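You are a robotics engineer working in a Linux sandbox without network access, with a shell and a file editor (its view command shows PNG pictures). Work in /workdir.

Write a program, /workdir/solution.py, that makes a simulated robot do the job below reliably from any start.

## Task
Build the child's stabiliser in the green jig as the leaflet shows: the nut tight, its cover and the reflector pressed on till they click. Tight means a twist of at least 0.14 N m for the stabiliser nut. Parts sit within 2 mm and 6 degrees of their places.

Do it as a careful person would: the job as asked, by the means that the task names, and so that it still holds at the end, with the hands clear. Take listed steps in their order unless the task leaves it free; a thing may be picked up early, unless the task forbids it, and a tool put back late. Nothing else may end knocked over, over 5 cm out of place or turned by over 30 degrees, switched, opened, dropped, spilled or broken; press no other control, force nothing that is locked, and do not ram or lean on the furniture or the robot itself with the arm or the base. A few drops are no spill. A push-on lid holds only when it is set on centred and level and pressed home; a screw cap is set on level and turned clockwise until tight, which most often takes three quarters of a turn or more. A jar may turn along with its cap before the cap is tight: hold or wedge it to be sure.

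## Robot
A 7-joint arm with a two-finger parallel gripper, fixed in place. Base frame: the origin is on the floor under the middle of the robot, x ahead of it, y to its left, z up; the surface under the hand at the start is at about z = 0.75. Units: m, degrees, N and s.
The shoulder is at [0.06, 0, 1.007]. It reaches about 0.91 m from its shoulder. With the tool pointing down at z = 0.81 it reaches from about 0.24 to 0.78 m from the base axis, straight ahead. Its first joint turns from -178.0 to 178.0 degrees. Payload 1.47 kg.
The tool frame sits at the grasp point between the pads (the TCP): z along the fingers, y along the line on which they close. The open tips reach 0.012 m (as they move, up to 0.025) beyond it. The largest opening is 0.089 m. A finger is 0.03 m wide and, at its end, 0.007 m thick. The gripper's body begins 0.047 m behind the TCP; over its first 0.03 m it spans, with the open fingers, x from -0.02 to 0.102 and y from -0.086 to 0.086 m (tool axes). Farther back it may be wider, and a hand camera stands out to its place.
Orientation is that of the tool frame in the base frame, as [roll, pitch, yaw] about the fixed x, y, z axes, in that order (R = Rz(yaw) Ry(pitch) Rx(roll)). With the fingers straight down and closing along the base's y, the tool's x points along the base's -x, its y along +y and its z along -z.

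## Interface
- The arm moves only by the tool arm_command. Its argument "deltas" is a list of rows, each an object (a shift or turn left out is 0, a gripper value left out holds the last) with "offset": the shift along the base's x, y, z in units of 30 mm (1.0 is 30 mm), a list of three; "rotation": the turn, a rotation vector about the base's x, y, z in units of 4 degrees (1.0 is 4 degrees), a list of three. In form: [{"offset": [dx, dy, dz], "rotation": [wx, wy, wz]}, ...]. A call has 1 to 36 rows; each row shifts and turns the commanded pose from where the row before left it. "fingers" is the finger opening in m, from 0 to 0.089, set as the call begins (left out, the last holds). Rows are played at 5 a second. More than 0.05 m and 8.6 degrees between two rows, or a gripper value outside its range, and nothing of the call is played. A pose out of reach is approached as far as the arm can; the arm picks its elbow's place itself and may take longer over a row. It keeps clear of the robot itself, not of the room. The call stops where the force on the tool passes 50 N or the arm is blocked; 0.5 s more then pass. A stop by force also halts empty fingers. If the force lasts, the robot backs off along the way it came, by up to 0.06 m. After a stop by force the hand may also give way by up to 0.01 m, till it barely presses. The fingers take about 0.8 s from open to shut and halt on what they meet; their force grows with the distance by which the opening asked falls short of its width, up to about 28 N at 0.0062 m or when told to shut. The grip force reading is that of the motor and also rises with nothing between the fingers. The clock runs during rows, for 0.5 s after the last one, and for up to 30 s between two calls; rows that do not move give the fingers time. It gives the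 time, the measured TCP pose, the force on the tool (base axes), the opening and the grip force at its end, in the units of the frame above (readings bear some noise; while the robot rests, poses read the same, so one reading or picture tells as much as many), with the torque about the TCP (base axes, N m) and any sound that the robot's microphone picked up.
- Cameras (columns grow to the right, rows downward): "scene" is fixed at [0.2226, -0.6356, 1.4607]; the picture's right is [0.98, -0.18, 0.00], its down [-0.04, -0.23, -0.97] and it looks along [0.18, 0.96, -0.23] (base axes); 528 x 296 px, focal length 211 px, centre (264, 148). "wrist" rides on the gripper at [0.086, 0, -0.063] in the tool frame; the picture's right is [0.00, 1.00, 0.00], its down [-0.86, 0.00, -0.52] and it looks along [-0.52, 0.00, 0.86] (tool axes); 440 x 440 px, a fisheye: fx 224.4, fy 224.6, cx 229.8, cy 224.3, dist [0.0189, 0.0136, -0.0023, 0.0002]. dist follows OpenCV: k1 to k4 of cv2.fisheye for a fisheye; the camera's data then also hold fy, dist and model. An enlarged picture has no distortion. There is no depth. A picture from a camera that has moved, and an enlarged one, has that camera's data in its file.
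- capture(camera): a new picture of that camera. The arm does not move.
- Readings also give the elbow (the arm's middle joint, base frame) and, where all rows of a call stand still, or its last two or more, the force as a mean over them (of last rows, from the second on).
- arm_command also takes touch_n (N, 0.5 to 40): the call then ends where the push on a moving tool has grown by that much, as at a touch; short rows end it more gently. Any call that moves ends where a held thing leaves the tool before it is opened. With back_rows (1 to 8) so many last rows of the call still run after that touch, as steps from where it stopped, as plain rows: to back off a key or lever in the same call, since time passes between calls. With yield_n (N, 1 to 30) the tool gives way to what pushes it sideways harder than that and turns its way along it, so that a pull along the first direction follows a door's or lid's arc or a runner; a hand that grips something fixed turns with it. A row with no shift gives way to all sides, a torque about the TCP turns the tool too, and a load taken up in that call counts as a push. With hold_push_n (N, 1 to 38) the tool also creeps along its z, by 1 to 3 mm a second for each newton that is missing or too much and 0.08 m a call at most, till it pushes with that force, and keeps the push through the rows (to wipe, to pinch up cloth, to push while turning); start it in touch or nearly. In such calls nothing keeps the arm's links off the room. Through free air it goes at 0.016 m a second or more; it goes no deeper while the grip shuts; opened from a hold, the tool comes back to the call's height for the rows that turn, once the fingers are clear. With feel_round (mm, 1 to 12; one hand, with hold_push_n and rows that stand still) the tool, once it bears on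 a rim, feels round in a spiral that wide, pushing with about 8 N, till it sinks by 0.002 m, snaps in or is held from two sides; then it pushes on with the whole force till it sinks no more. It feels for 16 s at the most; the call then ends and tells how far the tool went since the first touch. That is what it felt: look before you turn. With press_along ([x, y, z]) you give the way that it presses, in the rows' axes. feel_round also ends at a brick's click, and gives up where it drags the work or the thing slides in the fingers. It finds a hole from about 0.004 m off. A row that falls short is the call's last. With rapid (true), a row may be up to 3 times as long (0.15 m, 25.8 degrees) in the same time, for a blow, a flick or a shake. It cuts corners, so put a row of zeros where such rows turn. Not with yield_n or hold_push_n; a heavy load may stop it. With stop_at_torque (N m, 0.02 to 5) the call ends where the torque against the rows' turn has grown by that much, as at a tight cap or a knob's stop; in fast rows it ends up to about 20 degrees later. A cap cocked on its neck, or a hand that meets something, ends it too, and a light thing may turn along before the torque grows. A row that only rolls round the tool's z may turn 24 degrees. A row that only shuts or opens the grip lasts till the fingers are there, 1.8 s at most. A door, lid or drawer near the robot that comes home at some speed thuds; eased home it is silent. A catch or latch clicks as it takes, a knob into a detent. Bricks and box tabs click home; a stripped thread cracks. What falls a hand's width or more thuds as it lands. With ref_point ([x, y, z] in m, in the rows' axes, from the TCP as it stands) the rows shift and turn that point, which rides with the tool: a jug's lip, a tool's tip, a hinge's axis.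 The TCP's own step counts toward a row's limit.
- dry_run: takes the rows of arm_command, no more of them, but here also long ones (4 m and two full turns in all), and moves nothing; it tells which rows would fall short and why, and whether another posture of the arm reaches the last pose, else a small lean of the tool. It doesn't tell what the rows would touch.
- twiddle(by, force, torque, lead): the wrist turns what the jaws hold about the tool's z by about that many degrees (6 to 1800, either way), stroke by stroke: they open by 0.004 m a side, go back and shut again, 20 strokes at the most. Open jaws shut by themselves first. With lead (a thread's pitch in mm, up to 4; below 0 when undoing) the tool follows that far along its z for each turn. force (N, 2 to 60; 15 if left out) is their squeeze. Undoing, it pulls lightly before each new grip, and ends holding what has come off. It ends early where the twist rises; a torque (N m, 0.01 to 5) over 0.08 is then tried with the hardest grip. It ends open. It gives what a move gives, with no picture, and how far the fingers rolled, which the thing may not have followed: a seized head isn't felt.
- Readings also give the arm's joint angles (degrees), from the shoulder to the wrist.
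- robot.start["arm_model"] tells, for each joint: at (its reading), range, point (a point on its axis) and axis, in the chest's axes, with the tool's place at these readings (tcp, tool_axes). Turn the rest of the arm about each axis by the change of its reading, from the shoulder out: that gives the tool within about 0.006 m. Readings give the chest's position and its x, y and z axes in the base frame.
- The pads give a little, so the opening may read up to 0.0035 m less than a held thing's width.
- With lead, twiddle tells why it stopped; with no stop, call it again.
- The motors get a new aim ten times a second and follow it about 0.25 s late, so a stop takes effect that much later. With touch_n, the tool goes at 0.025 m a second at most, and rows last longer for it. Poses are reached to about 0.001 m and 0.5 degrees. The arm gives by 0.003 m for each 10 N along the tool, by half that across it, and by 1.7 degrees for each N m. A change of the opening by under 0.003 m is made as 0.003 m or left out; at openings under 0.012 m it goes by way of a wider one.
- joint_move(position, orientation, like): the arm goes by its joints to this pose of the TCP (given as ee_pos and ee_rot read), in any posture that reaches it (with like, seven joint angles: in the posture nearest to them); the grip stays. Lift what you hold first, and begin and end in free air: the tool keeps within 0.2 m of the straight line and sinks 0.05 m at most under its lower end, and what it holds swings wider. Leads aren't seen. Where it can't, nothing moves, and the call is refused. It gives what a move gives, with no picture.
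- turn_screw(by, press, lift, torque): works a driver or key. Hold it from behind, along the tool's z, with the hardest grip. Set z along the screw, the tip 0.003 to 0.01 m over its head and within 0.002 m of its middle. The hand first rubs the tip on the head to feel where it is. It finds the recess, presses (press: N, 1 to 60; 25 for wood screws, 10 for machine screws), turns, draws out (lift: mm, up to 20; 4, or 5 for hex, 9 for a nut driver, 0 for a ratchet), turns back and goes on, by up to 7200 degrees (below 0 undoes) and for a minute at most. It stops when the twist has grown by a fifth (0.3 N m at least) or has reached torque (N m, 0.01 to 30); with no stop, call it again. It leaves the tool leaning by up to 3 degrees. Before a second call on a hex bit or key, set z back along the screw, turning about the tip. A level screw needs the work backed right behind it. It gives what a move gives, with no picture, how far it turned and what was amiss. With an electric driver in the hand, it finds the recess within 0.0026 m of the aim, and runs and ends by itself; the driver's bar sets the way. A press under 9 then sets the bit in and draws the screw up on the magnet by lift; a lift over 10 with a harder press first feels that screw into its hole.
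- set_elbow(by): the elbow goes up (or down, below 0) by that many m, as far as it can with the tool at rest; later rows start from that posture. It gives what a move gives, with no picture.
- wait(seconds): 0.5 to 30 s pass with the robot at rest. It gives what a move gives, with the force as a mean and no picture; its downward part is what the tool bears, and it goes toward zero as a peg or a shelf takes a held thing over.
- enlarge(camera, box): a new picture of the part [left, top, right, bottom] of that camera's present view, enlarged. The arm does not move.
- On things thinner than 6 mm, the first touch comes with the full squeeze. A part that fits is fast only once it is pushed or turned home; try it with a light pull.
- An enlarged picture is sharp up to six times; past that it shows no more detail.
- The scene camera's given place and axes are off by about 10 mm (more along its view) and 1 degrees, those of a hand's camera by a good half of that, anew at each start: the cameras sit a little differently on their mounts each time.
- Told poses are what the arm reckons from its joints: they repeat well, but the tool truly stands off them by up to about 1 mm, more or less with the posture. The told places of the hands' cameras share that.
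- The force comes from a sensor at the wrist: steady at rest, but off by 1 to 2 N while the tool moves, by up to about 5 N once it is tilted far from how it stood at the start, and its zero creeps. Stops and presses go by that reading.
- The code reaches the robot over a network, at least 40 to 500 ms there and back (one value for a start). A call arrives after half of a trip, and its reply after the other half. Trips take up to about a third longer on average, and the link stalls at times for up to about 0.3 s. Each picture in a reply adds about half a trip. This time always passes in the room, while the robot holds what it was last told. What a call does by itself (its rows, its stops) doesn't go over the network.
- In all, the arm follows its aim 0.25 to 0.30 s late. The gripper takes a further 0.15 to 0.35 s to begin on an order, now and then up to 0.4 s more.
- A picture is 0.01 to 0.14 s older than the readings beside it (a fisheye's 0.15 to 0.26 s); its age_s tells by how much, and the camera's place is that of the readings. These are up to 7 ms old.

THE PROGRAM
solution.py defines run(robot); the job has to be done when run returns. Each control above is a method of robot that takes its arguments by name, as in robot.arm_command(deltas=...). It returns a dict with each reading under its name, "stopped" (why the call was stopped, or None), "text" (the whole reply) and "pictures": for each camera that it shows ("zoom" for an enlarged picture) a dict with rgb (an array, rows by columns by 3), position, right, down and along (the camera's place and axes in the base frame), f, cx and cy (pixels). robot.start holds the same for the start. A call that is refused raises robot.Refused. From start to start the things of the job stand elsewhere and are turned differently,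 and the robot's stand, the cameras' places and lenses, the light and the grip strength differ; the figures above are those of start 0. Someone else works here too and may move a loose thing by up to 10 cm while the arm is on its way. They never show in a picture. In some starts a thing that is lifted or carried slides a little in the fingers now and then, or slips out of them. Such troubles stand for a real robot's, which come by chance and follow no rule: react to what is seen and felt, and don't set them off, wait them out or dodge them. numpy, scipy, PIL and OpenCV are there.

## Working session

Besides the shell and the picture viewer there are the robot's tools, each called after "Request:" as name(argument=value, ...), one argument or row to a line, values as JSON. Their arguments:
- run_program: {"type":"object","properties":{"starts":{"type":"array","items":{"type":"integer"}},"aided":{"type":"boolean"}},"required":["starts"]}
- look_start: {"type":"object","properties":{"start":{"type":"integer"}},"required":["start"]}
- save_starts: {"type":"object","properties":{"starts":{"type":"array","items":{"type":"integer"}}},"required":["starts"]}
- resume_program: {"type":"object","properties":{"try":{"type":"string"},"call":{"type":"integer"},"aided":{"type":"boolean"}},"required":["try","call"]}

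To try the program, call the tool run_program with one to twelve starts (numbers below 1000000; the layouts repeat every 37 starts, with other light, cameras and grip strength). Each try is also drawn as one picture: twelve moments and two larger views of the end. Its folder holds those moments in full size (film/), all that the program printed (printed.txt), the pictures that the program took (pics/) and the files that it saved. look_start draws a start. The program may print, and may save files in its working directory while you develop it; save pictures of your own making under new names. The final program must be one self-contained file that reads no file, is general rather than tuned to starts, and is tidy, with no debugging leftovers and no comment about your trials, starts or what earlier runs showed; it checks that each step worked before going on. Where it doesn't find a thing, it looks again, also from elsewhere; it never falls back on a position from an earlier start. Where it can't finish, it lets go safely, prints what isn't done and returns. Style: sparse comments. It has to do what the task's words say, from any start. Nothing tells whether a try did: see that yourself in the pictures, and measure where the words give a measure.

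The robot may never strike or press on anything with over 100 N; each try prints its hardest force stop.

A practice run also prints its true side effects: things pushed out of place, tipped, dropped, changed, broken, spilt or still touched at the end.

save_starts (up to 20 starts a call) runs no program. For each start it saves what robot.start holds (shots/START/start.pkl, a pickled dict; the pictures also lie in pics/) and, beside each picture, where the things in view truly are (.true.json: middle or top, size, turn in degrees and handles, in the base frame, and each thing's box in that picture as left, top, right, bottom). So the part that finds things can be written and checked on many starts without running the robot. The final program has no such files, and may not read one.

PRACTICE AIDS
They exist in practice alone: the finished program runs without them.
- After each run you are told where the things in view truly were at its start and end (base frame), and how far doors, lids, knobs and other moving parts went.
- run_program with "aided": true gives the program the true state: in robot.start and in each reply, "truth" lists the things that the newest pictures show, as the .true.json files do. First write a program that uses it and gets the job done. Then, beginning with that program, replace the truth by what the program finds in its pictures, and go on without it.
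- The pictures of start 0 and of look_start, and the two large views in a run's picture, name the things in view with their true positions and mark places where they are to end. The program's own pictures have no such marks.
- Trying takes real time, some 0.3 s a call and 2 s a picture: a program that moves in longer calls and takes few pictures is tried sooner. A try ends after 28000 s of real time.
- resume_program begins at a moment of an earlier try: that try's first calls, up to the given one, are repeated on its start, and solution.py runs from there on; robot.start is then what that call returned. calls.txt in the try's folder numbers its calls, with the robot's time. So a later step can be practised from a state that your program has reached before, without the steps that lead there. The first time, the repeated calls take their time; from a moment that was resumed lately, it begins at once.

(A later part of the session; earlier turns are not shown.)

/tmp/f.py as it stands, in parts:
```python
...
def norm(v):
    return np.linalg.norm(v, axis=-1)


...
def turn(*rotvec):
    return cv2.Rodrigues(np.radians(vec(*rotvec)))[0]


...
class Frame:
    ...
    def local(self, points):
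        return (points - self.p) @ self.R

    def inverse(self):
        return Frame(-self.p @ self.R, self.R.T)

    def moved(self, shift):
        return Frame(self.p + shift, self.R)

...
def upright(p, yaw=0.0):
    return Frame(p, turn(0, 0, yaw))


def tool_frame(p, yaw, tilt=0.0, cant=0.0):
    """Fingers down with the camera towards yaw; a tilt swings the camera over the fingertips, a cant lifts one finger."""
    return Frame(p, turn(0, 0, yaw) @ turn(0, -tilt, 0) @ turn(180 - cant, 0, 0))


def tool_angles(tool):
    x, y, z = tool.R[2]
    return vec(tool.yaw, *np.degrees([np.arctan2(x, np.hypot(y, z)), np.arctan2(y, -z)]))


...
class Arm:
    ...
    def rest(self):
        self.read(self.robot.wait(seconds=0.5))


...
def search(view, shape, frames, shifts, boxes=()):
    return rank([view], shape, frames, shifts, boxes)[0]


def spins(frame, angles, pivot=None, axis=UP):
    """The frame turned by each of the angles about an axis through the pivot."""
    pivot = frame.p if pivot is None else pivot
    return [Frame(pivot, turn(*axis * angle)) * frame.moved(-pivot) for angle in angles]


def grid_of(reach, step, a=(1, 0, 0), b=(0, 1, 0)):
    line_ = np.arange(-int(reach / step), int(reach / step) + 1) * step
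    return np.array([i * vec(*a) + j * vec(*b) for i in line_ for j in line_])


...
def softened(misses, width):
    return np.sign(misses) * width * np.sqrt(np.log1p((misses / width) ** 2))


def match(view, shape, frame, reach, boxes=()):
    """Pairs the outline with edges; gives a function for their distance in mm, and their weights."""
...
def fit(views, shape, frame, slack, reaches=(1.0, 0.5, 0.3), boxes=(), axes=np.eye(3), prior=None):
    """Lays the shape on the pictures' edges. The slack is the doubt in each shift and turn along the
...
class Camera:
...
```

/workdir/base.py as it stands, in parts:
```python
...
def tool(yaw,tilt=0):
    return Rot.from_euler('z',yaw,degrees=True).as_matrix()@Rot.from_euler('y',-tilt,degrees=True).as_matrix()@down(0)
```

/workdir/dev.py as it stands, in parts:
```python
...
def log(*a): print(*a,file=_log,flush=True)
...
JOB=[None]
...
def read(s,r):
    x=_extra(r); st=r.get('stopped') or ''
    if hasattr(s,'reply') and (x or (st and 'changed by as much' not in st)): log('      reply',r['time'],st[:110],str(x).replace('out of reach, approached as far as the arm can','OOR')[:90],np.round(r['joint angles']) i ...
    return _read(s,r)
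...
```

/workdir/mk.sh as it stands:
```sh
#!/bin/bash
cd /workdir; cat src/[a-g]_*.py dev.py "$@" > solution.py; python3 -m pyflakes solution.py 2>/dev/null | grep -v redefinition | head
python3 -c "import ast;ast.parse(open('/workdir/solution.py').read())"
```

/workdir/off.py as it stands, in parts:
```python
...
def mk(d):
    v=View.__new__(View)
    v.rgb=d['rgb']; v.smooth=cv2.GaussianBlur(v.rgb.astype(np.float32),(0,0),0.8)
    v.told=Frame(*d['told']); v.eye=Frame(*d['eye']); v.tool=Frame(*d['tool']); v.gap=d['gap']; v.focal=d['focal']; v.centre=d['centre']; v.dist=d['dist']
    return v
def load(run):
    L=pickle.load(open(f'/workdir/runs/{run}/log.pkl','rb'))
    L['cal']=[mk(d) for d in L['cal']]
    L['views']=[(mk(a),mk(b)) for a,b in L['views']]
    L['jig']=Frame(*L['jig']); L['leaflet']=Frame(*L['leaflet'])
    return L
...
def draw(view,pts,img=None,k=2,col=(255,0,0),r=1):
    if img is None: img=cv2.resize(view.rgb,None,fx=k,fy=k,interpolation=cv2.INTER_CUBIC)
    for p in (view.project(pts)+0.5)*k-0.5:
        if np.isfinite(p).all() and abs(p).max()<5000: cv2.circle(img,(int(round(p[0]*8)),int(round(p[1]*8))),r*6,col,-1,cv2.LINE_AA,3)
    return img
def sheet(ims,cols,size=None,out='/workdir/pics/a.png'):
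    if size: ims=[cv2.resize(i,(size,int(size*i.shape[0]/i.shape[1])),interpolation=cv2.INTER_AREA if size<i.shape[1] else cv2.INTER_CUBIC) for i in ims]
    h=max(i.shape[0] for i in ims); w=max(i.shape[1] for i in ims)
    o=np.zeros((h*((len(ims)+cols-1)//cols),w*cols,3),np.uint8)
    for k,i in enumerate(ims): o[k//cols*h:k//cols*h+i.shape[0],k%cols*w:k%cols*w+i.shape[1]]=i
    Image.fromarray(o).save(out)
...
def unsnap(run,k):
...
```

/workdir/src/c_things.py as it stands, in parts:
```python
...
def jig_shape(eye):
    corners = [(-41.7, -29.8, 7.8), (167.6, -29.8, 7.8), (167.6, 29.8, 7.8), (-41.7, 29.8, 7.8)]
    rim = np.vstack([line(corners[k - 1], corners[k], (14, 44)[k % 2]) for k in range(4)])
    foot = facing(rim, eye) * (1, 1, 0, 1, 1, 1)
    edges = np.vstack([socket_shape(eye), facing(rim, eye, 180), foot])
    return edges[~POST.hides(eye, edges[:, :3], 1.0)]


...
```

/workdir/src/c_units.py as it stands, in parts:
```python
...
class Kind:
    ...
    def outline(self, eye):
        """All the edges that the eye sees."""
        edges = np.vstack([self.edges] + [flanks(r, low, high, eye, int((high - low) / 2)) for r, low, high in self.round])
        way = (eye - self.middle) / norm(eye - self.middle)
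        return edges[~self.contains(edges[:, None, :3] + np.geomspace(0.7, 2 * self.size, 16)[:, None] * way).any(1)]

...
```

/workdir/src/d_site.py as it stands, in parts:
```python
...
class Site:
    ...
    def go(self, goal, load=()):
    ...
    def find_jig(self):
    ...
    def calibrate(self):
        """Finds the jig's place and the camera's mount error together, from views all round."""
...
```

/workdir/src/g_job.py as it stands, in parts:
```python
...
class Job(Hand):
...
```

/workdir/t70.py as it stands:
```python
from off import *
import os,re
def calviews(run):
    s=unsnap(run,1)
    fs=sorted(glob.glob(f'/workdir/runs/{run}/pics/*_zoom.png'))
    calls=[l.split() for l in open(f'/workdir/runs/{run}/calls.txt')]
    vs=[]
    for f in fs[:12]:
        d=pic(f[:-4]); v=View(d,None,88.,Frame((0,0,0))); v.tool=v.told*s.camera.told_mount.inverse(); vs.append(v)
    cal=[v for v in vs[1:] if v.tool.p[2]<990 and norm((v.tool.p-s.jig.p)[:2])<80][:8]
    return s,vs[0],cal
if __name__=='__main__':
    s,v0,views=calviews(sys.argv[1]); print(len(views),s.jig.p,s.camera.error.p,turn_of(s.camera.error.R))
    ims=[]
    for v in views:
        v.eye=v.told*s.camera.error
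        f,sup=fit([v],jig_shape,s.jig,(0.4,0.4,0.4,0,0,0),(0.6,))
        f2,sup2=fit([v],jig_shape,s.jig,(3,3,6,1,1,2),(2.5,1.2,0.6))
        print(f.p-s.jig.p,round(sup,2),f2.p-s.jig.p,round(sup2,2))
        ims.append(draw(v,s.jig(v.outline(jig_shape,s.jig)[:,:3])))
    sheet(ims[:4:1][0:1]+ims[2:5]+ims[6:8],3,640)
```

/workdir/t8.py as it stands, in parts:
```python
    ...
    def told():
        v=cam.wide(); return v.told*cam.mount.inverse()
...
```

View /workdir/pics/a.png

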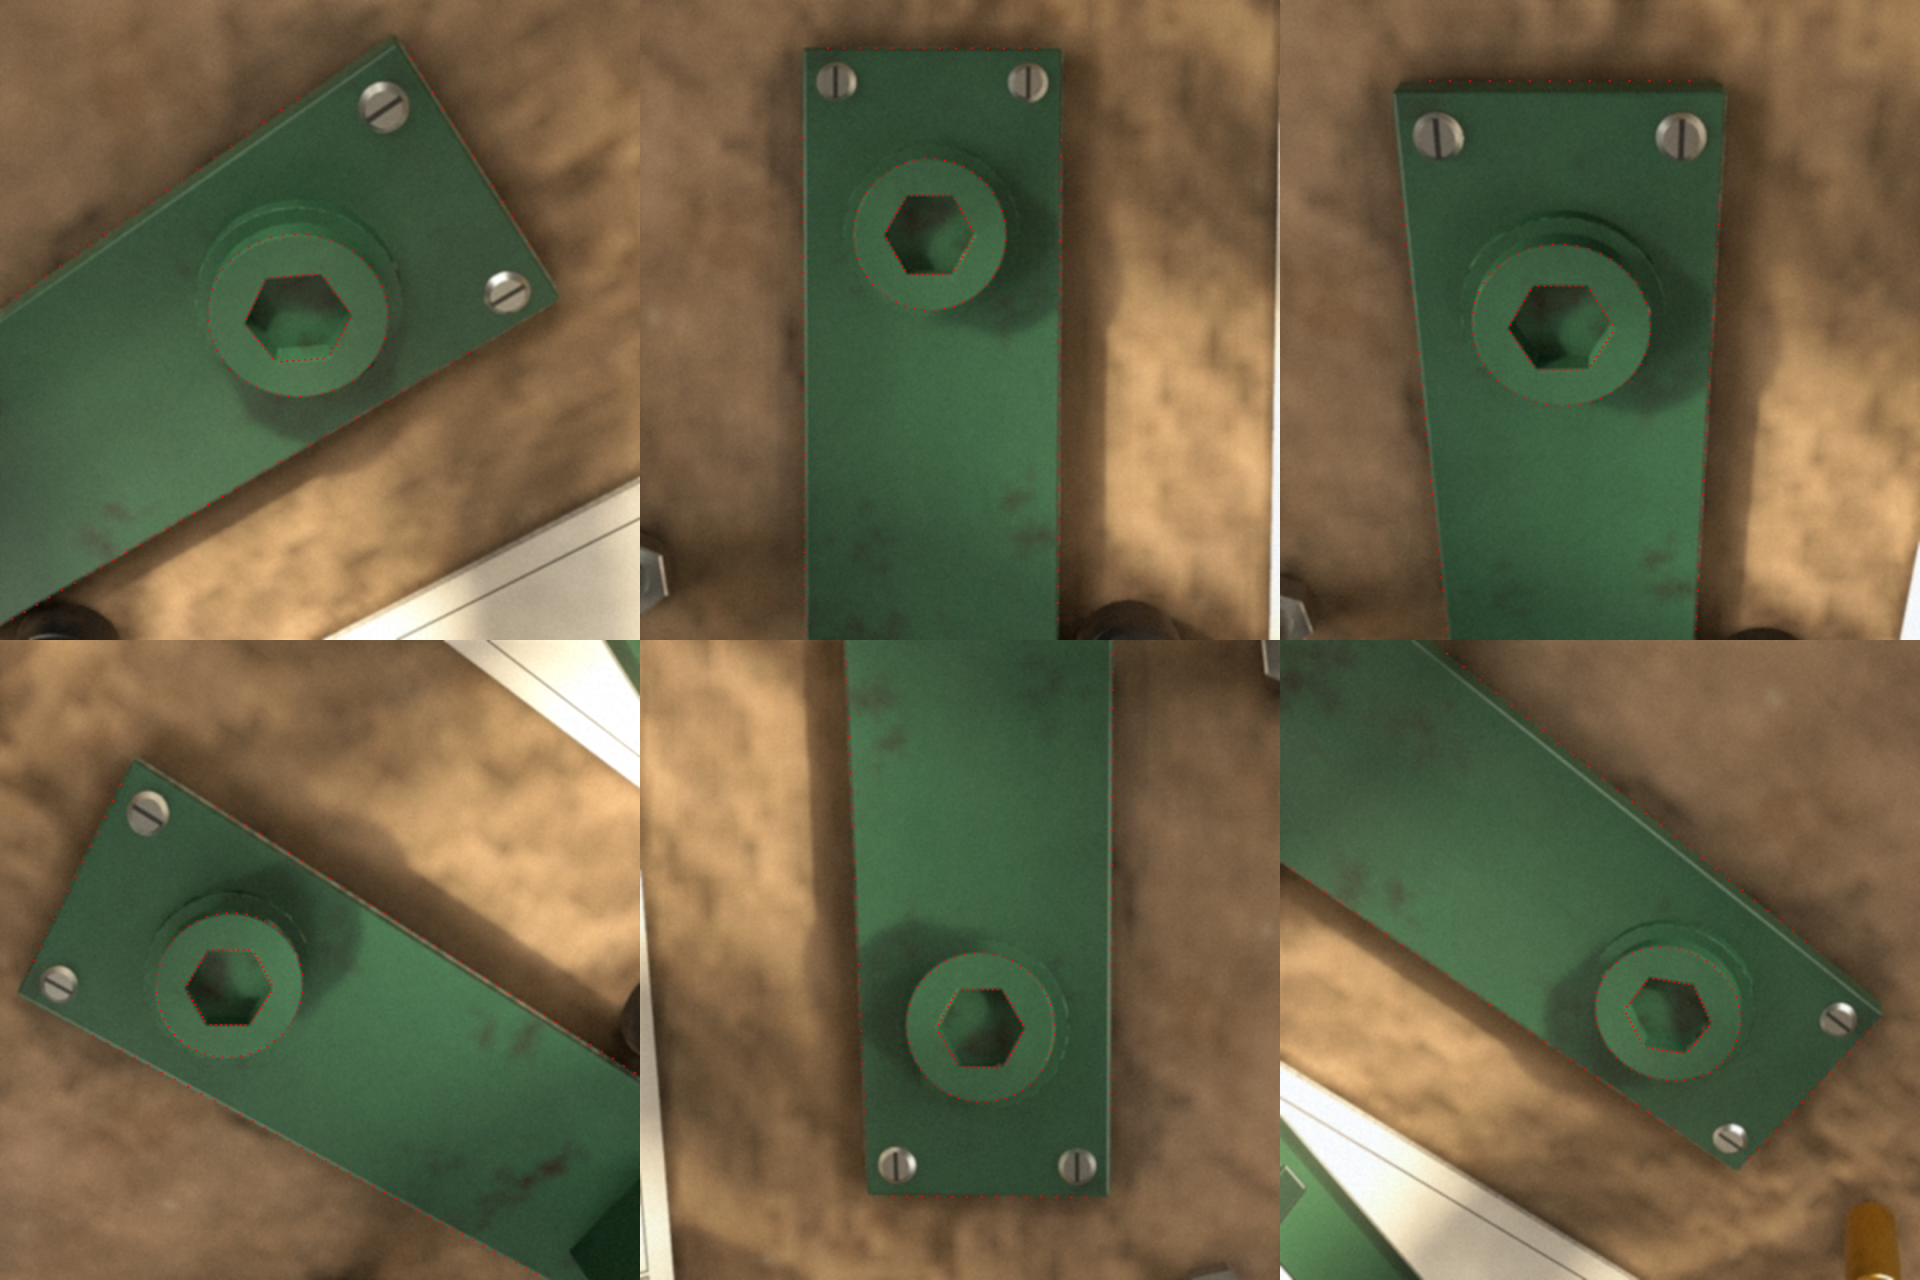

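```bash
cd /workdir && cat > t71.py <<'EOF'
from t70 import *
def calib(views,jig0,reaches=(1.0,0.6,0.4,0.3),zprior=None,verbose=False):
    for v in views: v.eye=v.told
    seen=[]
    for view in views:
        way = search(view, jig_shape, spins(jig0, range(-2, 3)), grid_of(20, 0.8))
        f,s=fit([view], jig_shape, way, (3, 3, 6, 1, 1, 2), (2.5, 1.2, 0.6)); seen.append(f)
        if verbose: print('  first',f.p,round(f.lean,1),round(s,2))
    def unpack(x): return (jig0.moved(x[:3]) * upright((0, 0, 0), x[3]), Frame(x[4:7], turn(*x[7:])))
    x=np.zeros(10)
    for reach in reaches:
        pairs = [match(view, jig_shape, way, reach) for view, way in zip(views, seen)]
        def misses(x):
            jig, error = unpack(x)
            return np.concatenate([softened(miss(jig, view.told * error), reach) * weight for view, (miss, weight) in zip(views, pairs)] + [x[4:7] / 20, x[7:] / 3]+([[ (jig.p[2]-zprior[0])/zprior[1]]] if zprior else []))
        r = least_squares(misses, x, method="lm"); x=r.x
        jig, error = unpack(x)
        for view in views: view.eye = view.told * error
        seen = [fit([view], jig_shape, jig, (0.4, 0.4, 0.4, 0, 0, 0), (0.6,))[0] for view in views]
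        if verbose: print(reach,jig.p,round(jig.yaw,2),x[4:],round(r.cost,2),np.round([norm(w.p-jig.p) for w in seen],2))
    return jig,error,r.cost
if __name__=='__main__':
    s,v0,views=calviews(sys.argv[1])
    for v in views: print(s.jig.local(v.tool.p),tool_angles(v.tool),v.focal,(v.tool.inverse()*v.told).p)
    j0=s.jig.moved((2,2,750-s.jig.p[2]))
    calib(views,j0,(1.0,0.6,0.4,0.3,0.3,0.3,0.3),verbose=True)
    calib(views,j0,zprior=(750,0.01),verbose=True)
EOF
python3 t71.py 067_start129
```

```text
[ -2.69  -5.08 131.98] [-170.01   -0.02   -0.18] [754.8 754.8] [ 86.24  -0.27 -63.29]
[ 17.3   -4.4  192.74] [134.83 -18.13   0.4 ] [397.2 397.2] [ 86.24  -0.27 -63.29]
[  7.68   5.5  162.93] [134.86  28.43  -0.36] [772.7 772.7] [ 86.24  -0.27 -63.29]
[ -2.18   5.09 128.19] [134.92   0.04  -0.04] [728. 728.] [ 86.24  -0.27 -63.29]
[ -1.67 -25.41 152.64] [75.16 -0.12  0.05] [625.2 625.2] [ 86.24  -0.27 -63.29]
[ 28.61 -45.32 203.06] [15.   10.15 -0.04] [394.4 394.4] [ 86.24  -0.27 -63.29]
[-41.04 -26.12 163.33] [-44.92  19.95  -0.15] [722.6 722.6] [ 86.24  -0.27 -63.29]
[-22.58 -26.5  162.86] [-94.97  -0.14   0.36] [681.5 681.5] [ 86.24  -0.27 -63.29]
  first [425.91 307.48 744.92] 1.1 0.91
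  first [423.16 307.49 747.58] 2.0 0.84
  first [420.43 311.67 747.56] 1.2 0.89
  first [422.18 309.34 746.43] 1.7 0.86
  first [421.88 312.3  745.18] 1.5 0.85
  first [426.41 313.98 746.94] 1.0 0.97
  first [430.2  310.89 746.17] 0.2 0.87
  first [428.94 310.35 744.56] 0.3 0.84
1.0 [425.41 310.71 753.37] -45.3 [ 5.08  3.96 -6.45 -0.13 -0.43  0.21] 52.85 [0.4  0.2  0.49 0.14 0.32 0.8  0.22 0.61]
0.6 [425.42 310.7  753.51] -45.3 [ 4.95  4.09 -6.56 -0.1  -0.39  0.19] 37.24 [0.44 0.31 0.35 0.17 0.31 0.79 0.2  0.6 ]
0.4 [425.43 310.7  753.53] -45.31 [ 4.86  4.15 -6.62 -0.09 -0.37  0.2 ] 30.55 [0.39 0.29 0.36 0.15 0.36 0.84 0.19 0.6 ]
0.3 [425.44 310.7  753.54] -45.32 [ 4.83  4.19 -6.64 -0.08 -0.36  0.2 ] 25.18 [0.37 0.32 0.36 0.14 0.4  0.86 0.18 0.56]
0.3 [425.44 310.7  753.54] -45.32 [ 4.83  4.21 -6.65 -0.08 -0.36  0.2 ] 25.06 [0.38 0.31 0.37 0.14 0.4  0.87 0.16 0.56]
0.3 [425.44 310.7  753.55] -45.32 [ 4.82  4.21 -6.65 -0.08 -0.35  0.2 ] 25.22 [0.38 0.3  0.36 0.15 0.39 0.85 0.16 0.56]
0.3 [425.44 310.7  753.53] -45.32 [ 4.81  4.19 -6.65 -0.09 -0.35  0.2 ] 25.18 [0.38 0.29 0.38 0.14 0.4  0.86 0.18 0.57]
  first [425.91 307.48 744.92] 1.1 0.91
  first [423.16 307.49 747.58] 2.0 0.84
  first [420.43 311.67 747.56] 1.2 0.89
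  first [422.18 309.34 746.43] 1.7 0.86
  first [421.88 312.3  745.18] 1.5 0.85
  first [426.41 313.98 746.94] 1.0 0.97
  first [430.2  310.89 746.17] 0.2 0.87
  first [428.94 310.35 744.56] 0.3 0.84
1.0 [425.52 310.75 750.  ] -45.18 [ 4.55  1.26 -5.5  -0.48 -0.25  0.19] 112.13 [0.57 1.28 1.23 0.89 0.55 1.27 1.22 0.68]
0.6 [425.48 310.74 750.  ] -45.08 [ 4.3   0.93 -5.58 -0.55 -0.19  0.17] 80.42 [0.56 1.26 1.07 0.88 0.76 0.9  1.04 0.7 ]
0.4 [425.45 310.75 750.  ] -45.07 [ 4.35  0.86 -5.34 -0.55 -0.2   0.16] 60.12 [0.55 1.14 1.07 0.82 0.68 0.87 1.03 0.54]
0.3 [425.41 310.75 750.  ] -45.09 [ 4.4   0.86 -4.99 -0.53 -0.22  0.15] 46.82 [0.48 1.1  1.03 0.59 0.5  0.87 1.07 0.33]
```

```bash
cd /workdir && cat > t72.py <<'EOF'
from off import *
run=sys.argv[1]; s=unsnap(run,2); ims=[]
for n in sys.argv[2:]:
    d,f0,f1=pickle.load(open(f'runs/{run}/v{int(n):03d}.pkl','rb')); v=mk(d)
    def shp(eye):
        e=jig_shape(eye); return e[(norm(e[:,:2])>12)]
    w=search(v,shp,[s.jig],grid_of(4,0.2))
    f,sup=fit([v],shp,w,(2,2,3,0,0,1),(1,0.5,0.3))
    print(n,'tool',s.jig.local(v.tool.p),tool_angles(v.tool),'jig seen at',s.jig.local(f.p),round(f.yaw-s.jig.yaw,2),round(sup,2),'part',s.jig.local(f1[0]))
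    ims.append(draw(v,s.jig(v.outline(jig_shape,s.jig)[:,:3])))
sheet(ims,2,640)
EOF
python3 t72.py 067_start129 13 15 24 68; grep -h "push 4 tip\|push 3 foot" runs/06[4-7]*/log.txt | cut -c1-70 | head -40
```

```text
13 tool [-0.63 -0.03 94.87] [154.38   0.05  -0.32] jig seen at [ 1.57 -1.45 -1.59] 0.33 0.69 part [ 0.22 -0.68 31.92]
15 tool [  0.67  -0.94 106.01] [153.99   0.5    0.47] jig seen at [ 1.88 -1.45 -2.16] -0.04 0.84 part [ 0.78 -1.37 11.68]
24 tool [ 44.99 -97.32 126.27] [85.56 29.86 -0.25] jig seen at [ 0.51 -3.6  -6.73] -0.06 0.78 part [-0.37 -0.83 22.65]
68 tool [  5.21  -0.36 118.77] [134.64  -9.92   0.07] jig seen at [1.55 0.13 0.28] -0.09 1.0 part [ 0.22 -0.49 91.75]
      push 3 foot [-116.9  -26.     1.2] F [-0.1  0.2 -0.1] gap 25.2
      push 4 tip [41.1  0.5 72.2] F [-1.2  0.3  1.6] gap 0.0
      push 3 foot [-116.8   -7.5   -1.5] F [-0.2  0.7  0.6] gap 22.9
      push 3 foot [-116.6   19.1   -0.4] F [-0.5 -0.4  0.6] gap 25.6
      push 3 foot [404.8 -44.3   0.1] F [ 1.2 -0.3  1.9] gap 22.8
      push 3 foot [387.2 -62.8   1. ] F [-0.5  0.1  1. ] gap 22.4
      push 3 foot [-108.3  -34.4    0.4] F [-0.3 -0.5  1.1] gap 22.7
      push 3 foot [-109.   -26.7    0.6] F [ 0.4 -0.1  0.3] gap 16.8
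      push 3 foot [216.  -17.   -0.1] F [0.9 0.3 0. ] gap 23.7
      push 3 foot [-153.8   19.1    0. ] F [-0.2  0.3  0.7] gap 25.2
      push 3 foot [-97.8 -53.3   0. ] F [-0.2 -0.1  0.3] gap 22.4
      push 4 tip [41.4 -0.2 72.4] F [-0.8  0.2  0.4] gap 0.0
      push 3 foot [-108.2  -34.7   -0.3] F [-0.7 -0.5  1. ] gap 22.9
      push 3 foot [-126.5  -34.5   -0.3] F [ 0.1 -0.6 -0.1] gap 25.1
      push 3 foot [405.4 -62.2   0. ] F [ 0.   0.  -0.2] gap 22.8
      push 3 foot [-135.4  -43.9   -0.1] F [ 0.3 -0.3  0.7] gap 16.8
      push 3 foot [-116.6   10.2    0.5] F [ 0.5 -0.6  1. ] gap 22.8
      push 4 tip [42.5  0.7 73.5] F [-0.3  0.   0.5] gap 0.0
      push 3 foot [-134.1  -26.4   -1.2] F [-0.1 -0.3  1.4] gap 24.7
      push 4 tip [17.6 56.5 -0.9] F [-0.3 -0.3  1.7] gap 32.5
      push 4 tip [ 8.5 55.9 -0. ] F [ 0.5 -0.1  1.3] gap 32.0
      push 4 tip [24.9 55.2  2.1] F [-0.3  0.2  0.9] gap 28.9
      push 4 tip [31.3 61.5  2.4] F [-0.4 -0.5  1.5] gap 32.5
      push 4 tip [28.4 60.9  2.5] F [0.  0.1 1.5] gap 28.3
      push 3 foot [-0.5  3.4 39.6] F [ 0.  -0.5  1.6] gap 2.3
      push 3 foot [-161.6  -35.2   -0. ] F [-0.5 -0.4  0.2] gap 16.8
      push 3 foot [-117.5   -9.2    0. ] F [-1.2 -0.2  0.7] gap 23.5
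      push 3 foot [206.8  -7.9  -0.6] F [-0.3 -0.7  0.3] gap 22.8
      push 4 tip [41.9  0.5 73.2] F [-0.5 -0.1  0.6] gap 0.0
      push 3 foot [-143.3  -45.1   -0.1] F [-0.2 -0.9  0.5] gap 22.8
```

View /workdir/pics/a.png

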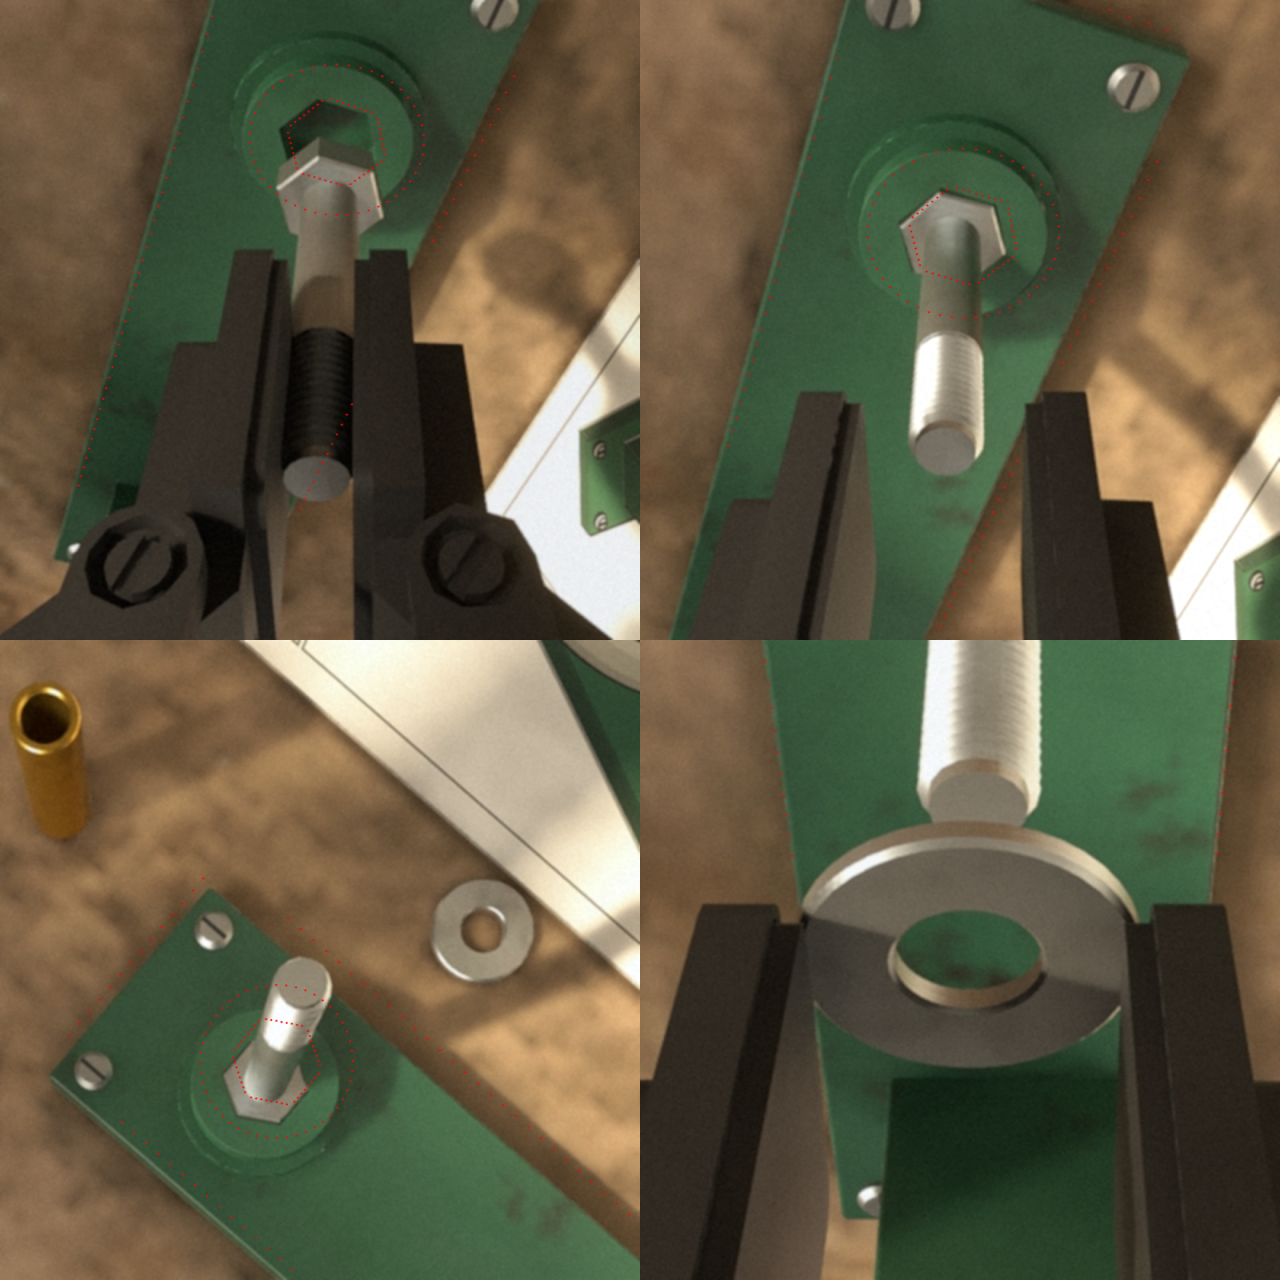

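```bash
cd /workdir && python3 - <<'EOF'
import glob,re,numpy as np
for f in sorted(glob.glob('runs/06[5-7]*/log.txt')):
    out=[];cur=None
    for l in open(f):
        m=re.search(r'\] insert (.*)',l)
        if m: cur=m.group(1); feel=''; 
        if 'push feel' in l and cur: feel='*'
        m=re.search(r'find_on_axis (\w+) ([\d.]+) \[([^\]]*)\]',l)
        if m and cur:
            x,y,z=map(float,m.group(3).split()); x-=42*(m.group(1)=='reflector')
            out.append(f'{x:4.1f},{y:4.1f}{feel or " "}'); cur=None
    print(f[14:17],'|'.join(out))
EOF
cat >> dev.py <<'EOF'
_close=Camera.close
def close(s,*a):
    v=_close(s,*a); j=JOB[0]; open('joints.txt','a').write(f"{s.arm.reply['time']:.1f} {_n[0]+1} {' '.join(map(str,s.arm.joints))} {' '.join(map(str,v.told.p.round(1)))}\n"); return v
Camera.close=close
EOF
cat > x3.py <<'EOF'

def build(self):
    JOB[0]=self; self.find_jig(); self.calibrate(); arm=self.arm
    for yaw,z in ((180,110),(200,110),(120,110)):
        self.go(tool_frame(self.jig(0,0,z+30),self.jig.yaw+yaw)); self.go(tool_frame(self.jig(0,0,z),self.jig.yaw+yaw))
        for by in (0,0.25,-0.04,-0.06,-0.08,0.25,0.25):
            if by: arm.read(arm.robot.set_elbow(by=by)); arm.rest()
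            v=self.camera.close(self.jig(0,0,12),60)
            w=search(v,jig_shape,[self.jig],grid_of(5,0.2)); f,sup=fit([v],jig_shape,w,(2,2,3,0,0,1),(1,0.5,0.3))
            g,_=fit([v],socket_shape,f,(2,2,0,0,0,0),(1,0.5,0.3)); 
            p=g(0,0,18); r=p-v.eye.p; q=v.eye.p+r*(self.level+18-v.eye.p[2])/r[2]
            print(yaw,by,arm.joints.round(),np.round(arm.reply['elbow'],2),'jig',self.jig.local(f.p),round(sup,2),'at level',self.jig.local(q)[:2])
    print(self.jig.p)
Job.build=build
Job.stand_clear=lambda s:None
EOF
./mk.sh x3.py
```

```text
101  0.2, 0.1 |-0.5, 0.2 |-0.5, 0.4 | 0.6, 0.5 |-0.3, 0.1 |-0.2, 0.1 |-0.4,-0.4 |-0.2,-0.4 | 0.7,-0.1 | 0.8,-0.3*
102 -0.4,-0.1 |-0.5,-0.5 |-0.3,-0.7 |-0.5,-0.4 |-0.2,-0.6 |-0.1,-0.3 |-0.6, 0.0 | 0.3,-0.3 | 1.0, 0.4 | 0.9, 0.5*
103  0.1, 0.2 |-0.5,-0.1 | 0.0, 0.3 | 0.0, 0.3 |-0.7,-0.0 |-0.2, 0.3 |-0.2,-0.5 | 0.2,-0.4 | 0.7,-0.2 | 0.6, 0.1 
104  0.4, 0.5*|-0.1,-0.5 |-0.9, 0.0 |-0.4,-0.4 |-0.0,-0.4 |-1.4, 0.0 |-0.7,-0.5 |-0.3,-0.4 | 0.9, 0.4 | 1.0, 0.1*
105 -0.0, 0.3 |-0.2,-0.3 |-0.4, 0.3 |-0.7,-0.1 |-0.4,-0.2 |-0.5, 0.3 |-0.4,-0.5 |-0.6, 0.0 | 0.6, 0.2 | 0.0,-0.1*
106 -0.0,-0.3 |-0.6,-0.3 |-0.7,-0.5 |-0.2, 0.4 |-0.7,-0.4 |-0.9, 0.4 |-0.9, 0.2 |-0.3,-0.4 | 0.8,-0.1 | 0.6, 0.2 
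107 -0.2,-0.2 |-0.3,-0.1 |-0.5, 0.2 | 0.2,-0.3 | 0.1, 0.1 |-0.1, 0.7 |-0.5, 0.0 |-0.5,-0.0 | 0.9, 0.0 | 0.6, 0.1*
108  0.3,-0.2*| 0.2, 0.4 |-0.6, 0.3 | 0.2, 0.7 |-0.2, 0.4 |-0.5, 0.2 |-0.2, 0.9 | 0.3, 0.2 | 0.4,-0.1*|-0.1,-0.4*
109 -0.3, 0.5 | 0.3, 0.4 |-0.7, 0.4 |-0.5, 0.4 | 0.1, 0.4 |-0.0, 0.3 |-0.2, 0.3 | 0.0,-0.0 | 1.2,-0.1 | 1.2, 0.1*
110 -0.3, 0.4 |-0.1, 0.0 |-0.4, 0.5 |-0.2, 0.5 |-0.6, 0.5 |-0.5, 0.6 |-0.4,-0.0 |-0.4,-0.2 | 0.6, 0.2 | 0.6, 0.8 
111 -0.1, 0.1*| 0.3, 0.3 |-0.3, 0.1 | 1.2, 0.6 | 0.6,-0.1 |-0.1, 0.8 |-0.5, 0.4 |-0.3, 0.4 | 0.6, 0.0 | 0.4, 0.1*
112  0.1,-0.1 |-0.5, 0.6 |-0.6, 0.1 |-0.7,-0.4 |-0.6, 0.7 |-0.4,-0.0 |-0.6, 0.3 | 0.0, 0.6 | 1.0, 0.2 | 0.9,-0.1*
113  0.2, 0.4 | 0.2,-0.5 |-0.8, 0.0 | 0.2,-0.7 | 0.2,-0.4 |-1.0, 0.4 | 0.0,-0.2 |-0.3,-0.0 | 0.7, 0.2 | 0.8, 0.2 
114 -0.2, 0.4 | 0.0,-0.2 |-0.6, 0.5 |-0.7,-0.0 |-0.6, 0.3 |-0.5, 0.7 |-0.5,-0.2 | 0.2,-0.4 | 0.7, 0.3 | 0.5, 0.7 
115  0.0, 0.1*|-0.4,-0.3 |-0.6, 0.5 |-0.1, 0.9 |-0.0, 0.1 | 0.1,-0.2 | 0.1, 0.4 | 0.3, 0.3 | 0.7, 0.2 | 0.9, 0.1*
116 -0.2, 0.5 |-0.3, 0.6 |-0.4, 0.7 |-0.6, 0.6 |-0.4, 0.3 |-0.6, 0.2 | 0.0, 0.4 |-0.2, 0.3 | 0.9, 0.3 | 0.9, 0.4*
117 -0.6, 0.0 |-0.5, 0.6 |-0.6,-0.2 |-0.3,-0.5 |-0.6, 0.1 |-1.0, 0.3 |-0.5,-0.7 |-0.4, 0.4 | 0.7,-0.2 | 0.5, 0.0*
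118 -0.5, 0.1*|-0.2,-0.3 |-0.2, 0.3 | 1.0,-0.3 |-0.2, 0.3 |-0.3, 0.2 | 0.3, 0.7 | 0.4, 0.1 | 0.2, 0.1 | 0.4, 0.3*
119 -0.1,-0.0*| 0.0, 0.3 |-0.4, 0.4 |-0.2,-0.2 | 0.1, 0.3 |-0.4, 0.4 |-0.4, 0.5 | 0.5, 0.1 | 0.9,-0.2 | 1.0,-0.1 
120 -0.5, 0.5 |-0.3, 0.2 |-0.7,-0.1 |-0.4, 0.5 |-0.7, 0.2 |-0.9, 0.1 |-0.9, 0.0 | 0.3, 0.3 | 0.5, 0.0 | 0.6, 0.5*
121  0.2, 0.1 |-0.1, 0.4 |-0.3, 0.2 |-0.1, 0.9 | 0.0, 0.1 |-0.6, 0.7 |-0.3, 0.3 |-0.0, 0.0 | 0.5, 0.2 | 0.6, 0.6 
122 -0.6, 0.0 |-0.1, 0.8 |-0.9, 0.4 |-1.0, 0.5 |-0.3,-0.1 |-0.8,-0.1 |-0.5, 0.1 |-0.2,-0.4 | 0.9,-0.1 |-0.2,-0.6*
123 -0.3, 0.1 | 0.2, 0.2 |-0.6, 0.4*|-0.2, 0.2 |-0.2, 0.3 |-0.2, 0.0 |-0.3, 0.5 |-0.6,-0.2 | 0.4,-0.0 | 0.8, 0.1*
124  0.1, 0.0 |-0.2,-0.1 |-0.2, 0.6 |-0.6, 0.2 |-0.5,-0.1 |-0.7, 1.2 |-0.3, 0.3 |-0.3, 0.3 | 0.7, 0.1 | 0.4, 0.2 
125 -0.0,-0.0 |-0.1, 0.1 |-0.2, 0.2 | 0.3,-0.8 |-0.1,-0.3 |-0.1, 0.0 |-0.0,-0.3 |-0.0,-0.1 | 0.5, 0.4 | 0.4, 0.5 
126 -0.3,-0.3 | 0.1, 0.5 |-0.3, 0.5 | 0.4, 0.1 |-0.1, 0.3 |-0.1, 0.8 |-0.4,-0.2 |-0.2,-0.7 | 0.6,-0.2 | 0.3, 0.4*
127  0.0, 0.3*|-0.4, 0.1 |-0.7, 0.2 |-0.9, 0.5 |-0.4, 0.3 |-0.7, 0.4 | 0.1, 0.1 | 0.5,-0.0 | 1.1, 0.1*
128  0.0, 0.2 |-0.8,-0.1 |-0.3, 0.1 |-0.2,-0.7 |-0.8, 0.3 |-0.7, 0.7 |-0.2, 0.5 |-0.3,-0.2 | 0.5, 0.3 | 0.9, 0.5 
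129  0.8,-1.4*|-0.4,-0.8*
130  0.1, 0.2 |-0.5, 0.1 |-0.3, 0.2 |-0.1, 0.4 |-0.3,-0.2 | 0.2,-0.3*|-0.1, 0.5 |-0.1, 0.2 | 1.0, 0.3 | 0.8, 0.5 
131  0.1,-0.0*|-0.1, 0.7 |-0.4, 0.6 |-0.1, 1.0 |-0.1,-0.4 | 0.1,-1.2*|-0.3, 0.2 |-0.2,-0.0 | 0.2,-0.6 | 0.5,-0.0*
132  0.0, 0.1 | 0.4,-0.3 |-0.1, 0.1 | 0.9, 0.4 |-0.4,-0.1 |-0.5, 0.2 |-0.3,-0.2 |-0.3,-0.2 |-0.1, 0.2 |-0.6,-0.1*
```

Request:
run_program(
  starts=[129,128],
)

```text
start 129: the program ran to its end; ended at 109 s after 87 calls; force stops 0; side effects: none; picture: runs/069_start129/film.png
truly, at the start (base frame, m): stabiliser axle bolt middle [0.433, 0.2, 0.782], turned -127.0 degrees; stabiliser washer middle [0.556, 0.088, 0.771], turned -38.0 degrees; brass wheel bush middle [0.381, 0.387, 0.767], turned 134.0 degrees; pink stabiliser wheel middle [0.344, 0.598, 0.766], turned -97.0 degrees; stabiliser washer middle [0.591, 0.06, 0.771], turned -38.0 degrees; white stabiliser leg middle [0.663, 0.108, 0.79], turned -36.0 degrees; stabiliser washer middle [0.627, 0.032, 0.771], turned -38.0 degrees; stabiliser nut middle [0.335, 0.32, 0.754], turned -152.0 degrees; black nut cover middle [0.531, 0.271, 0.759], turned -62.0 degrees; round orange reflector middle [0.561, 0.203, 0.758], turned -156.0 degrees; washer peg board middle [0.591, 0.06, 0.762], turned -38.0 degrees
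truly, at the end (base frame, m): stabiliser axle bolt middle [0.433, 0.2, 0.782], turned -127.0 degrees; brass wheel bush middle [0.381, 0.387, 0.767], turned 134.0 degrees; pink stabiliser wheel middle [0.344, 0.598, 0.766], turned -97.0 degrees; stabiliser washer middle [0.591, 0.06, 0.771], turned -38.0 degrees; white stabiliser leg middle [0.663, 0.108, 0.79], turned -36.0 degrees; stabiliser washer middle [0.627, 0.032, 0.771], turned -38.0 degrees; stabiliser nut middle [0.335, 0.32, 0.754], turned -152.0 degrees; black nut cover middle [0.531, 0.271, 0.759], turned -62.0 degrees; round orange reflector middle [0.561, 0.203, 0.758], turned -156.0 degrees; stabiliser leaflet middle [0.592, 0.394, 0.883], turned -45.0 degrees; washer peg board middle [0.591, 0.06, 0.762], turned -38.0 degrees; leg rest middle [0.658, 0.111, 0.778], turned -36.0 degrees; reflector rest middle [0.742, 0.148, 0.756], turned -45.0 degrees
180 0 [ 37.  10.   4. 124.  -1.  47. -94.] [0.1 0.1 1.3] jig [ 0.3  0.1 -0.1] 0.81 at level [ 0.3 -0. ]
180 0.25 [ 37.  10.   4. 124.  -1.  47. -94.] [0.1 0.1 1.3] jig [ 0.4  0.1 -0.2] 0.82 at level [0.3 0. ]
180 -0.04 [-28.  31.  74. 121. -37.  56. -68.] [ 0.2 -0.   1.2] jig [ 1.5 -1.2 -2.1] 0.79 at level [ 0.4 -1.1]
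180 -0.06 [-33.  51.  86. 119. -56.  70. -56.] [ 0.3 -0.1  1.2] jig [ 1.5 -1.3 -2.6] 0.79 at level [ 0.1 -1.2]
180 -0.08 [-32.  70.  95. 117. -70.  86. -49.] [ 0.3 -0.1  1.1] jig [ 1.2 -1.2 -2.4] 0.8 at level [-0.1 -1.1]
180 0.25 [ -2.  13.  44. 123. -12.  48. -85.] [0.2 0.  1.3] jig [ 1.3 -0.4 -1.1] 0.83 at level [ 0.8 -0.5]
180 0.25 [ -2.  13.  44. 123. -12.  48. -85.] [0.2 0.  1.3] jig [ 1.4 -0.5 -1.2] 0.81 at level [ 0.7 -0.4]
200 0 [  -4.   14.   46.  123.  -13.   48. -105.] [0.2 0.  1.3] jig [ 1.4 -0.5 -1.1] 0.82 at level [ 0.8 -0.7]
200 0.25 [  -4.   14.   46.  123.  -13.   48. -105.] [0.2 0.  1.3] jig [ 1.4 -0.6 -1.2] 0.81 at level [ 0.8 -0.7]
200 -0.04 [-29.  33.  76. 121. -39.  57. -87.] [ 0.2 -0.   1.2] jig [ 1.6 -1.4 -2.5] 0.82 at level [ 0.3 -1.7]
200 -0.06 [-33.  50.  86. 119. -55.  69. -77.] [ 0.3 -0.1  1.2] jig [ 1.4 -1.3 -3. ] 0.85 at level [-0.1 -1.6]
200 -0.08 [-32.  69.  95. 118. -69.  84. -70.] [ 0.3 -0.1  1.1] jig [ 1.1 -1.2 -2.8] 0.87 at level [-0.3 -1.5]
200 0.25 [ -13.   17.   56.  123.  -18.   49. -102.] [0.2 0.  1.3] jig [ 1.6 -0.7 -1.5] 0.81 at level [ 0.9 -0.8]
200 0.25 [   3.   12.   38.  123.  -10.   48. -107.] [0.2 0.  1.3] jig [ 1.3 -0.3 -0.7] 0.85 at level [ 0.9 -0.4]
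120 0 [ 11.  11.  30. 123.  -8.  48. -28.] [0.1 0.1 1.3] jig [ 1.5 -0.8 -1.5] 0.84 at level [ 1.1 -0. ]
120 0.25 [ 11.  11.  30. 123.  -8.  48. -28.] [0.1 0.1 1.3] jig [ 1.5 -1.1 -2. ] 0.88 at level [ 1.  -0.1]
120 -0.04 [-29.  32.  76. 121. -38.  57.  -7.] [ 0.2 -0.   1.2] jig [ 1.6 -1.2 -2.8] 0.88 at level [1.  0.1]
120 -0.06 [-33.  50.  86. 119. -55.  69.   4.] [ 0.3 -0.1  1.2] jig [ 1.5 -1.3 -3.1] 0.88 at level [0.8 0.2]
120 -0.08 [-32.  69.  95. 118. -69.  85.  11.] [ 0.3 -0.1  1.1] jig [ 1.3 -1.2 -3. ] 0.88 at level [0.6 0.3]
120 0.25 [-13.  16.  55. 123. -18.  49. -21.] [0.2 0.  1.3] jig [ 1.9 -1.4 -2.7] 0.87 at level [ 1.2 -0.1]
120 0.25 [  3.  12.  39. 123. -10.  48. -27.] [0.2 0.  1.3] jig [ 1.1 -0.7 -1.4] 0.87 at level [ 0.8 -0. ]
[425.4 310.7 753.6]
The stabiliser is built.

start 128: the program ran to its end; ended at 129 s after 87 calls; force stops 0; side effects: none; picture: runs/069_start128/film.png
truly, at the start (base frame, m): stabiliser axle bolt middle [0.366, 0.345, 0.782], turned -172.0 degrees; stabiliser washer middle [0.566, 0.135, 0.771], turned -37.0 degrees; brass wheel bush middle [0.243, 0.451, 0.767], turned -71.0 degrees; pink stabiliser wheel middle [0.246, 0.662, 0.766], turned -174.0 degrees; stabiliser washer middle [0.602, 0.108, 0.771], turned -37.0 degrees; white stabiliser leg middle [0.669, 0.156, 0.79], turned -48.0 degrees; stabiliser washer middle [0.638, 0.081, 0.771], turned -37.0 degrees; stabiliser nut middle [0.312, 0.498, 0.754], turned -132.0 degrees; black nut cover middle [0.34, 0.411, 0.759], turned 74.0 degrees; round orange reflector middle [0.479, 0.218, 0.757], turned 11.0 degrees; washer peg board middle [0.602, 0.108, 0.762], turned -37.0 degrees
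truly, at the end (base frame, m): stabiliser axle bolt middle [0.366, 0.345, 0.782], turned -172.0 degrees; brass wheel bush middle [0.243, 0.451, 0.767], turned -71.0 degrees; pink stabiliser wheel middle [0.246, 0.662, 0.766], turned -174.0 degrees; stabiliser washer middle [0.602, 0.108, 0.771], turned -37.0 degrees; white stabiliser leg middle [0.669, 0.156, 0.79], turned -48.0 degrees; stabiliser washer middle [0.638, 0.081, 0.771], turned -37.0 degrees; stabiliser nut middle [0.312, 0.498, 0.754], turned -132.0 degrees; black nut cover middle [0.34, 0.411, 0.759], turned 74.0 degrees; round orange reflector middle [0.479, 0.218, 0.757], turned 11.0 degrees; stabiliser leaflet middle [0.588, 0.455, 0.883], turned -47.0 degrees; washer peg board middle [0.602, 0.108, 0.762], turned -37.0 degrees; leg rest middle [0.665, 0.161, 0.778], turned -48.0 degrees
180 0 [ 39.  18.   8. 112.  -3.  50. -87.] [0.2 0.1 1.3] jig [0.1 0.4 0.4] 0.88 at level [0.3 0.4]
180 0.25 [ 39.  18.   8. 112.  -3.  50. -87.] [0.2 0.1 1.3] jig [0.1 0.3 0.1] 0.85 at level [0.2 0.3]
180 -0.04 [ -9.  36.  64. 110. -38.  59. -63.] [0.3 0.  1.2] jig [0.2 0.  0.1] 0.9 at level [0.2 0. ]
180 -0.06 [-17.  54.  80. 108. -57.  72. -53.] [ 0.3 -0.   1.2] jig [ 0.2 -0.1 -0. ] 0.9 at level [ 0.2 -0.1]
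180 -0.08 [-18.  72.  93. 106. -72.  88. -46.] [ 0.3 -0.   1.1] jig [ 0.2 -0.2 -0.2] 0.89 at level [ 0.1 -0.2]
180 0.25 [ 18.  21.  30. 112. -13.  51. -80.] [0.2 0.1 1.3] jig [0.2 0.3 0.1] 0.89 at level [0.3 0.3]
180 0.25 [ 18.  21.  30. 112. -13.  51. -80.] [0.2 0.1 1.3] jig [0.2 0.3 0.1] 0.88 at level [0.2 0.3]
200 0 [ 16.  21.  33. 112. -15.  51. -98.] [0.2 0.1 1.3] jig [-0.2  0.1  0.3] 0.89 at level [-0.   0.2]
200 0.25 [  40.   18.    7.  112.   -3.   50. -106.] [0.2 0.1 1.3] jig [ 0.1  0.1 -0. ] 0.9 at level [0.1 0.2]
200 -0.04 [ -9.  35.  64. 110. -37.  59. -83.] [0.2 0.  1.2] jig [0.3 0.1 0. ] 0.9 at level [0.3 0.1]
200 -0.06 [-17.  53.  80. 108. -56.  71. -73.] [ 0.3 -0.   1.2] jig [0.2 0.  0.1] 0.89 at level [0.2 0.1]
200 -0.08 [-18.  71.  92. 107. -71.  86. -66.] [ 0.3 -0.   1.1] jig [ 0.2 -0.2 -0.3] 0.87 at level [ 0.  -0.2]
200 0.25 [  24.   20.   24.  112.  -10.   50. -101.] [0.2 0.1 1.3] jig [-0.   0.2  0.2] 0.87 at level [0.1 0.3]
200 0.25 [  24.   20.   24.  112.  -10.   50. -101.] [0.2 0.1 1.3] jig [-0.1  0.3  0.4] 0.89 at level [0.1 0.4]
120 0 [ 33.  19.  15. 112.  -6.  50. -24.] [0.2 0.1 1.3] jig [ 0.5 -0.5 -0.9] 0.85 at level [ 0.3 -0. ]
120 0.25 [ 33.  19.  15. 112.  -6.  50. -24.] [0.2 0.1 1.3] jig [ 0.4 -0.4 -1. ] 0.83 at level [0.2 0. ]
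120 -0.04 [-10.  36.  64. 110. -38.  59.  -3.] [0.2 0.  1.2] jig [ 0.7 -0.5 -1. ] 0.85 at level [ 0.5 -0. ]
120 -0.06 [-17.  54.  80. 108. -57.  72.   8.] [ 0.3 -0.   1.2] jig [ 0.8 -0.8 -1.5] 0.86 at level [ 0.4 -0. ]
120 -0.08 [-18.  71.  92. 106. -71.  86.  14.] [ 0.3 -0.   1.1] jig [ 0.7 -0.8 -1.4] 0.87 at level [ 0.4 -0.2]
120 0.25 [ 22.  20.  27. 112. -11.  51. -20.] [0.2 0.1 1.3] jig [ 0.5 -0.5 -1.1] 0.85 at level [0.3 0. ]
120 0.25 [ 22.  20.  27. 112. -11.  51. -20.] [0.2 0.1 1.3] jig [ 0.5 -0.4 -1.1] 0.85 at level [0.2 0.1]
[424.2 381.8 750.4]
The stabiliser is built.
```

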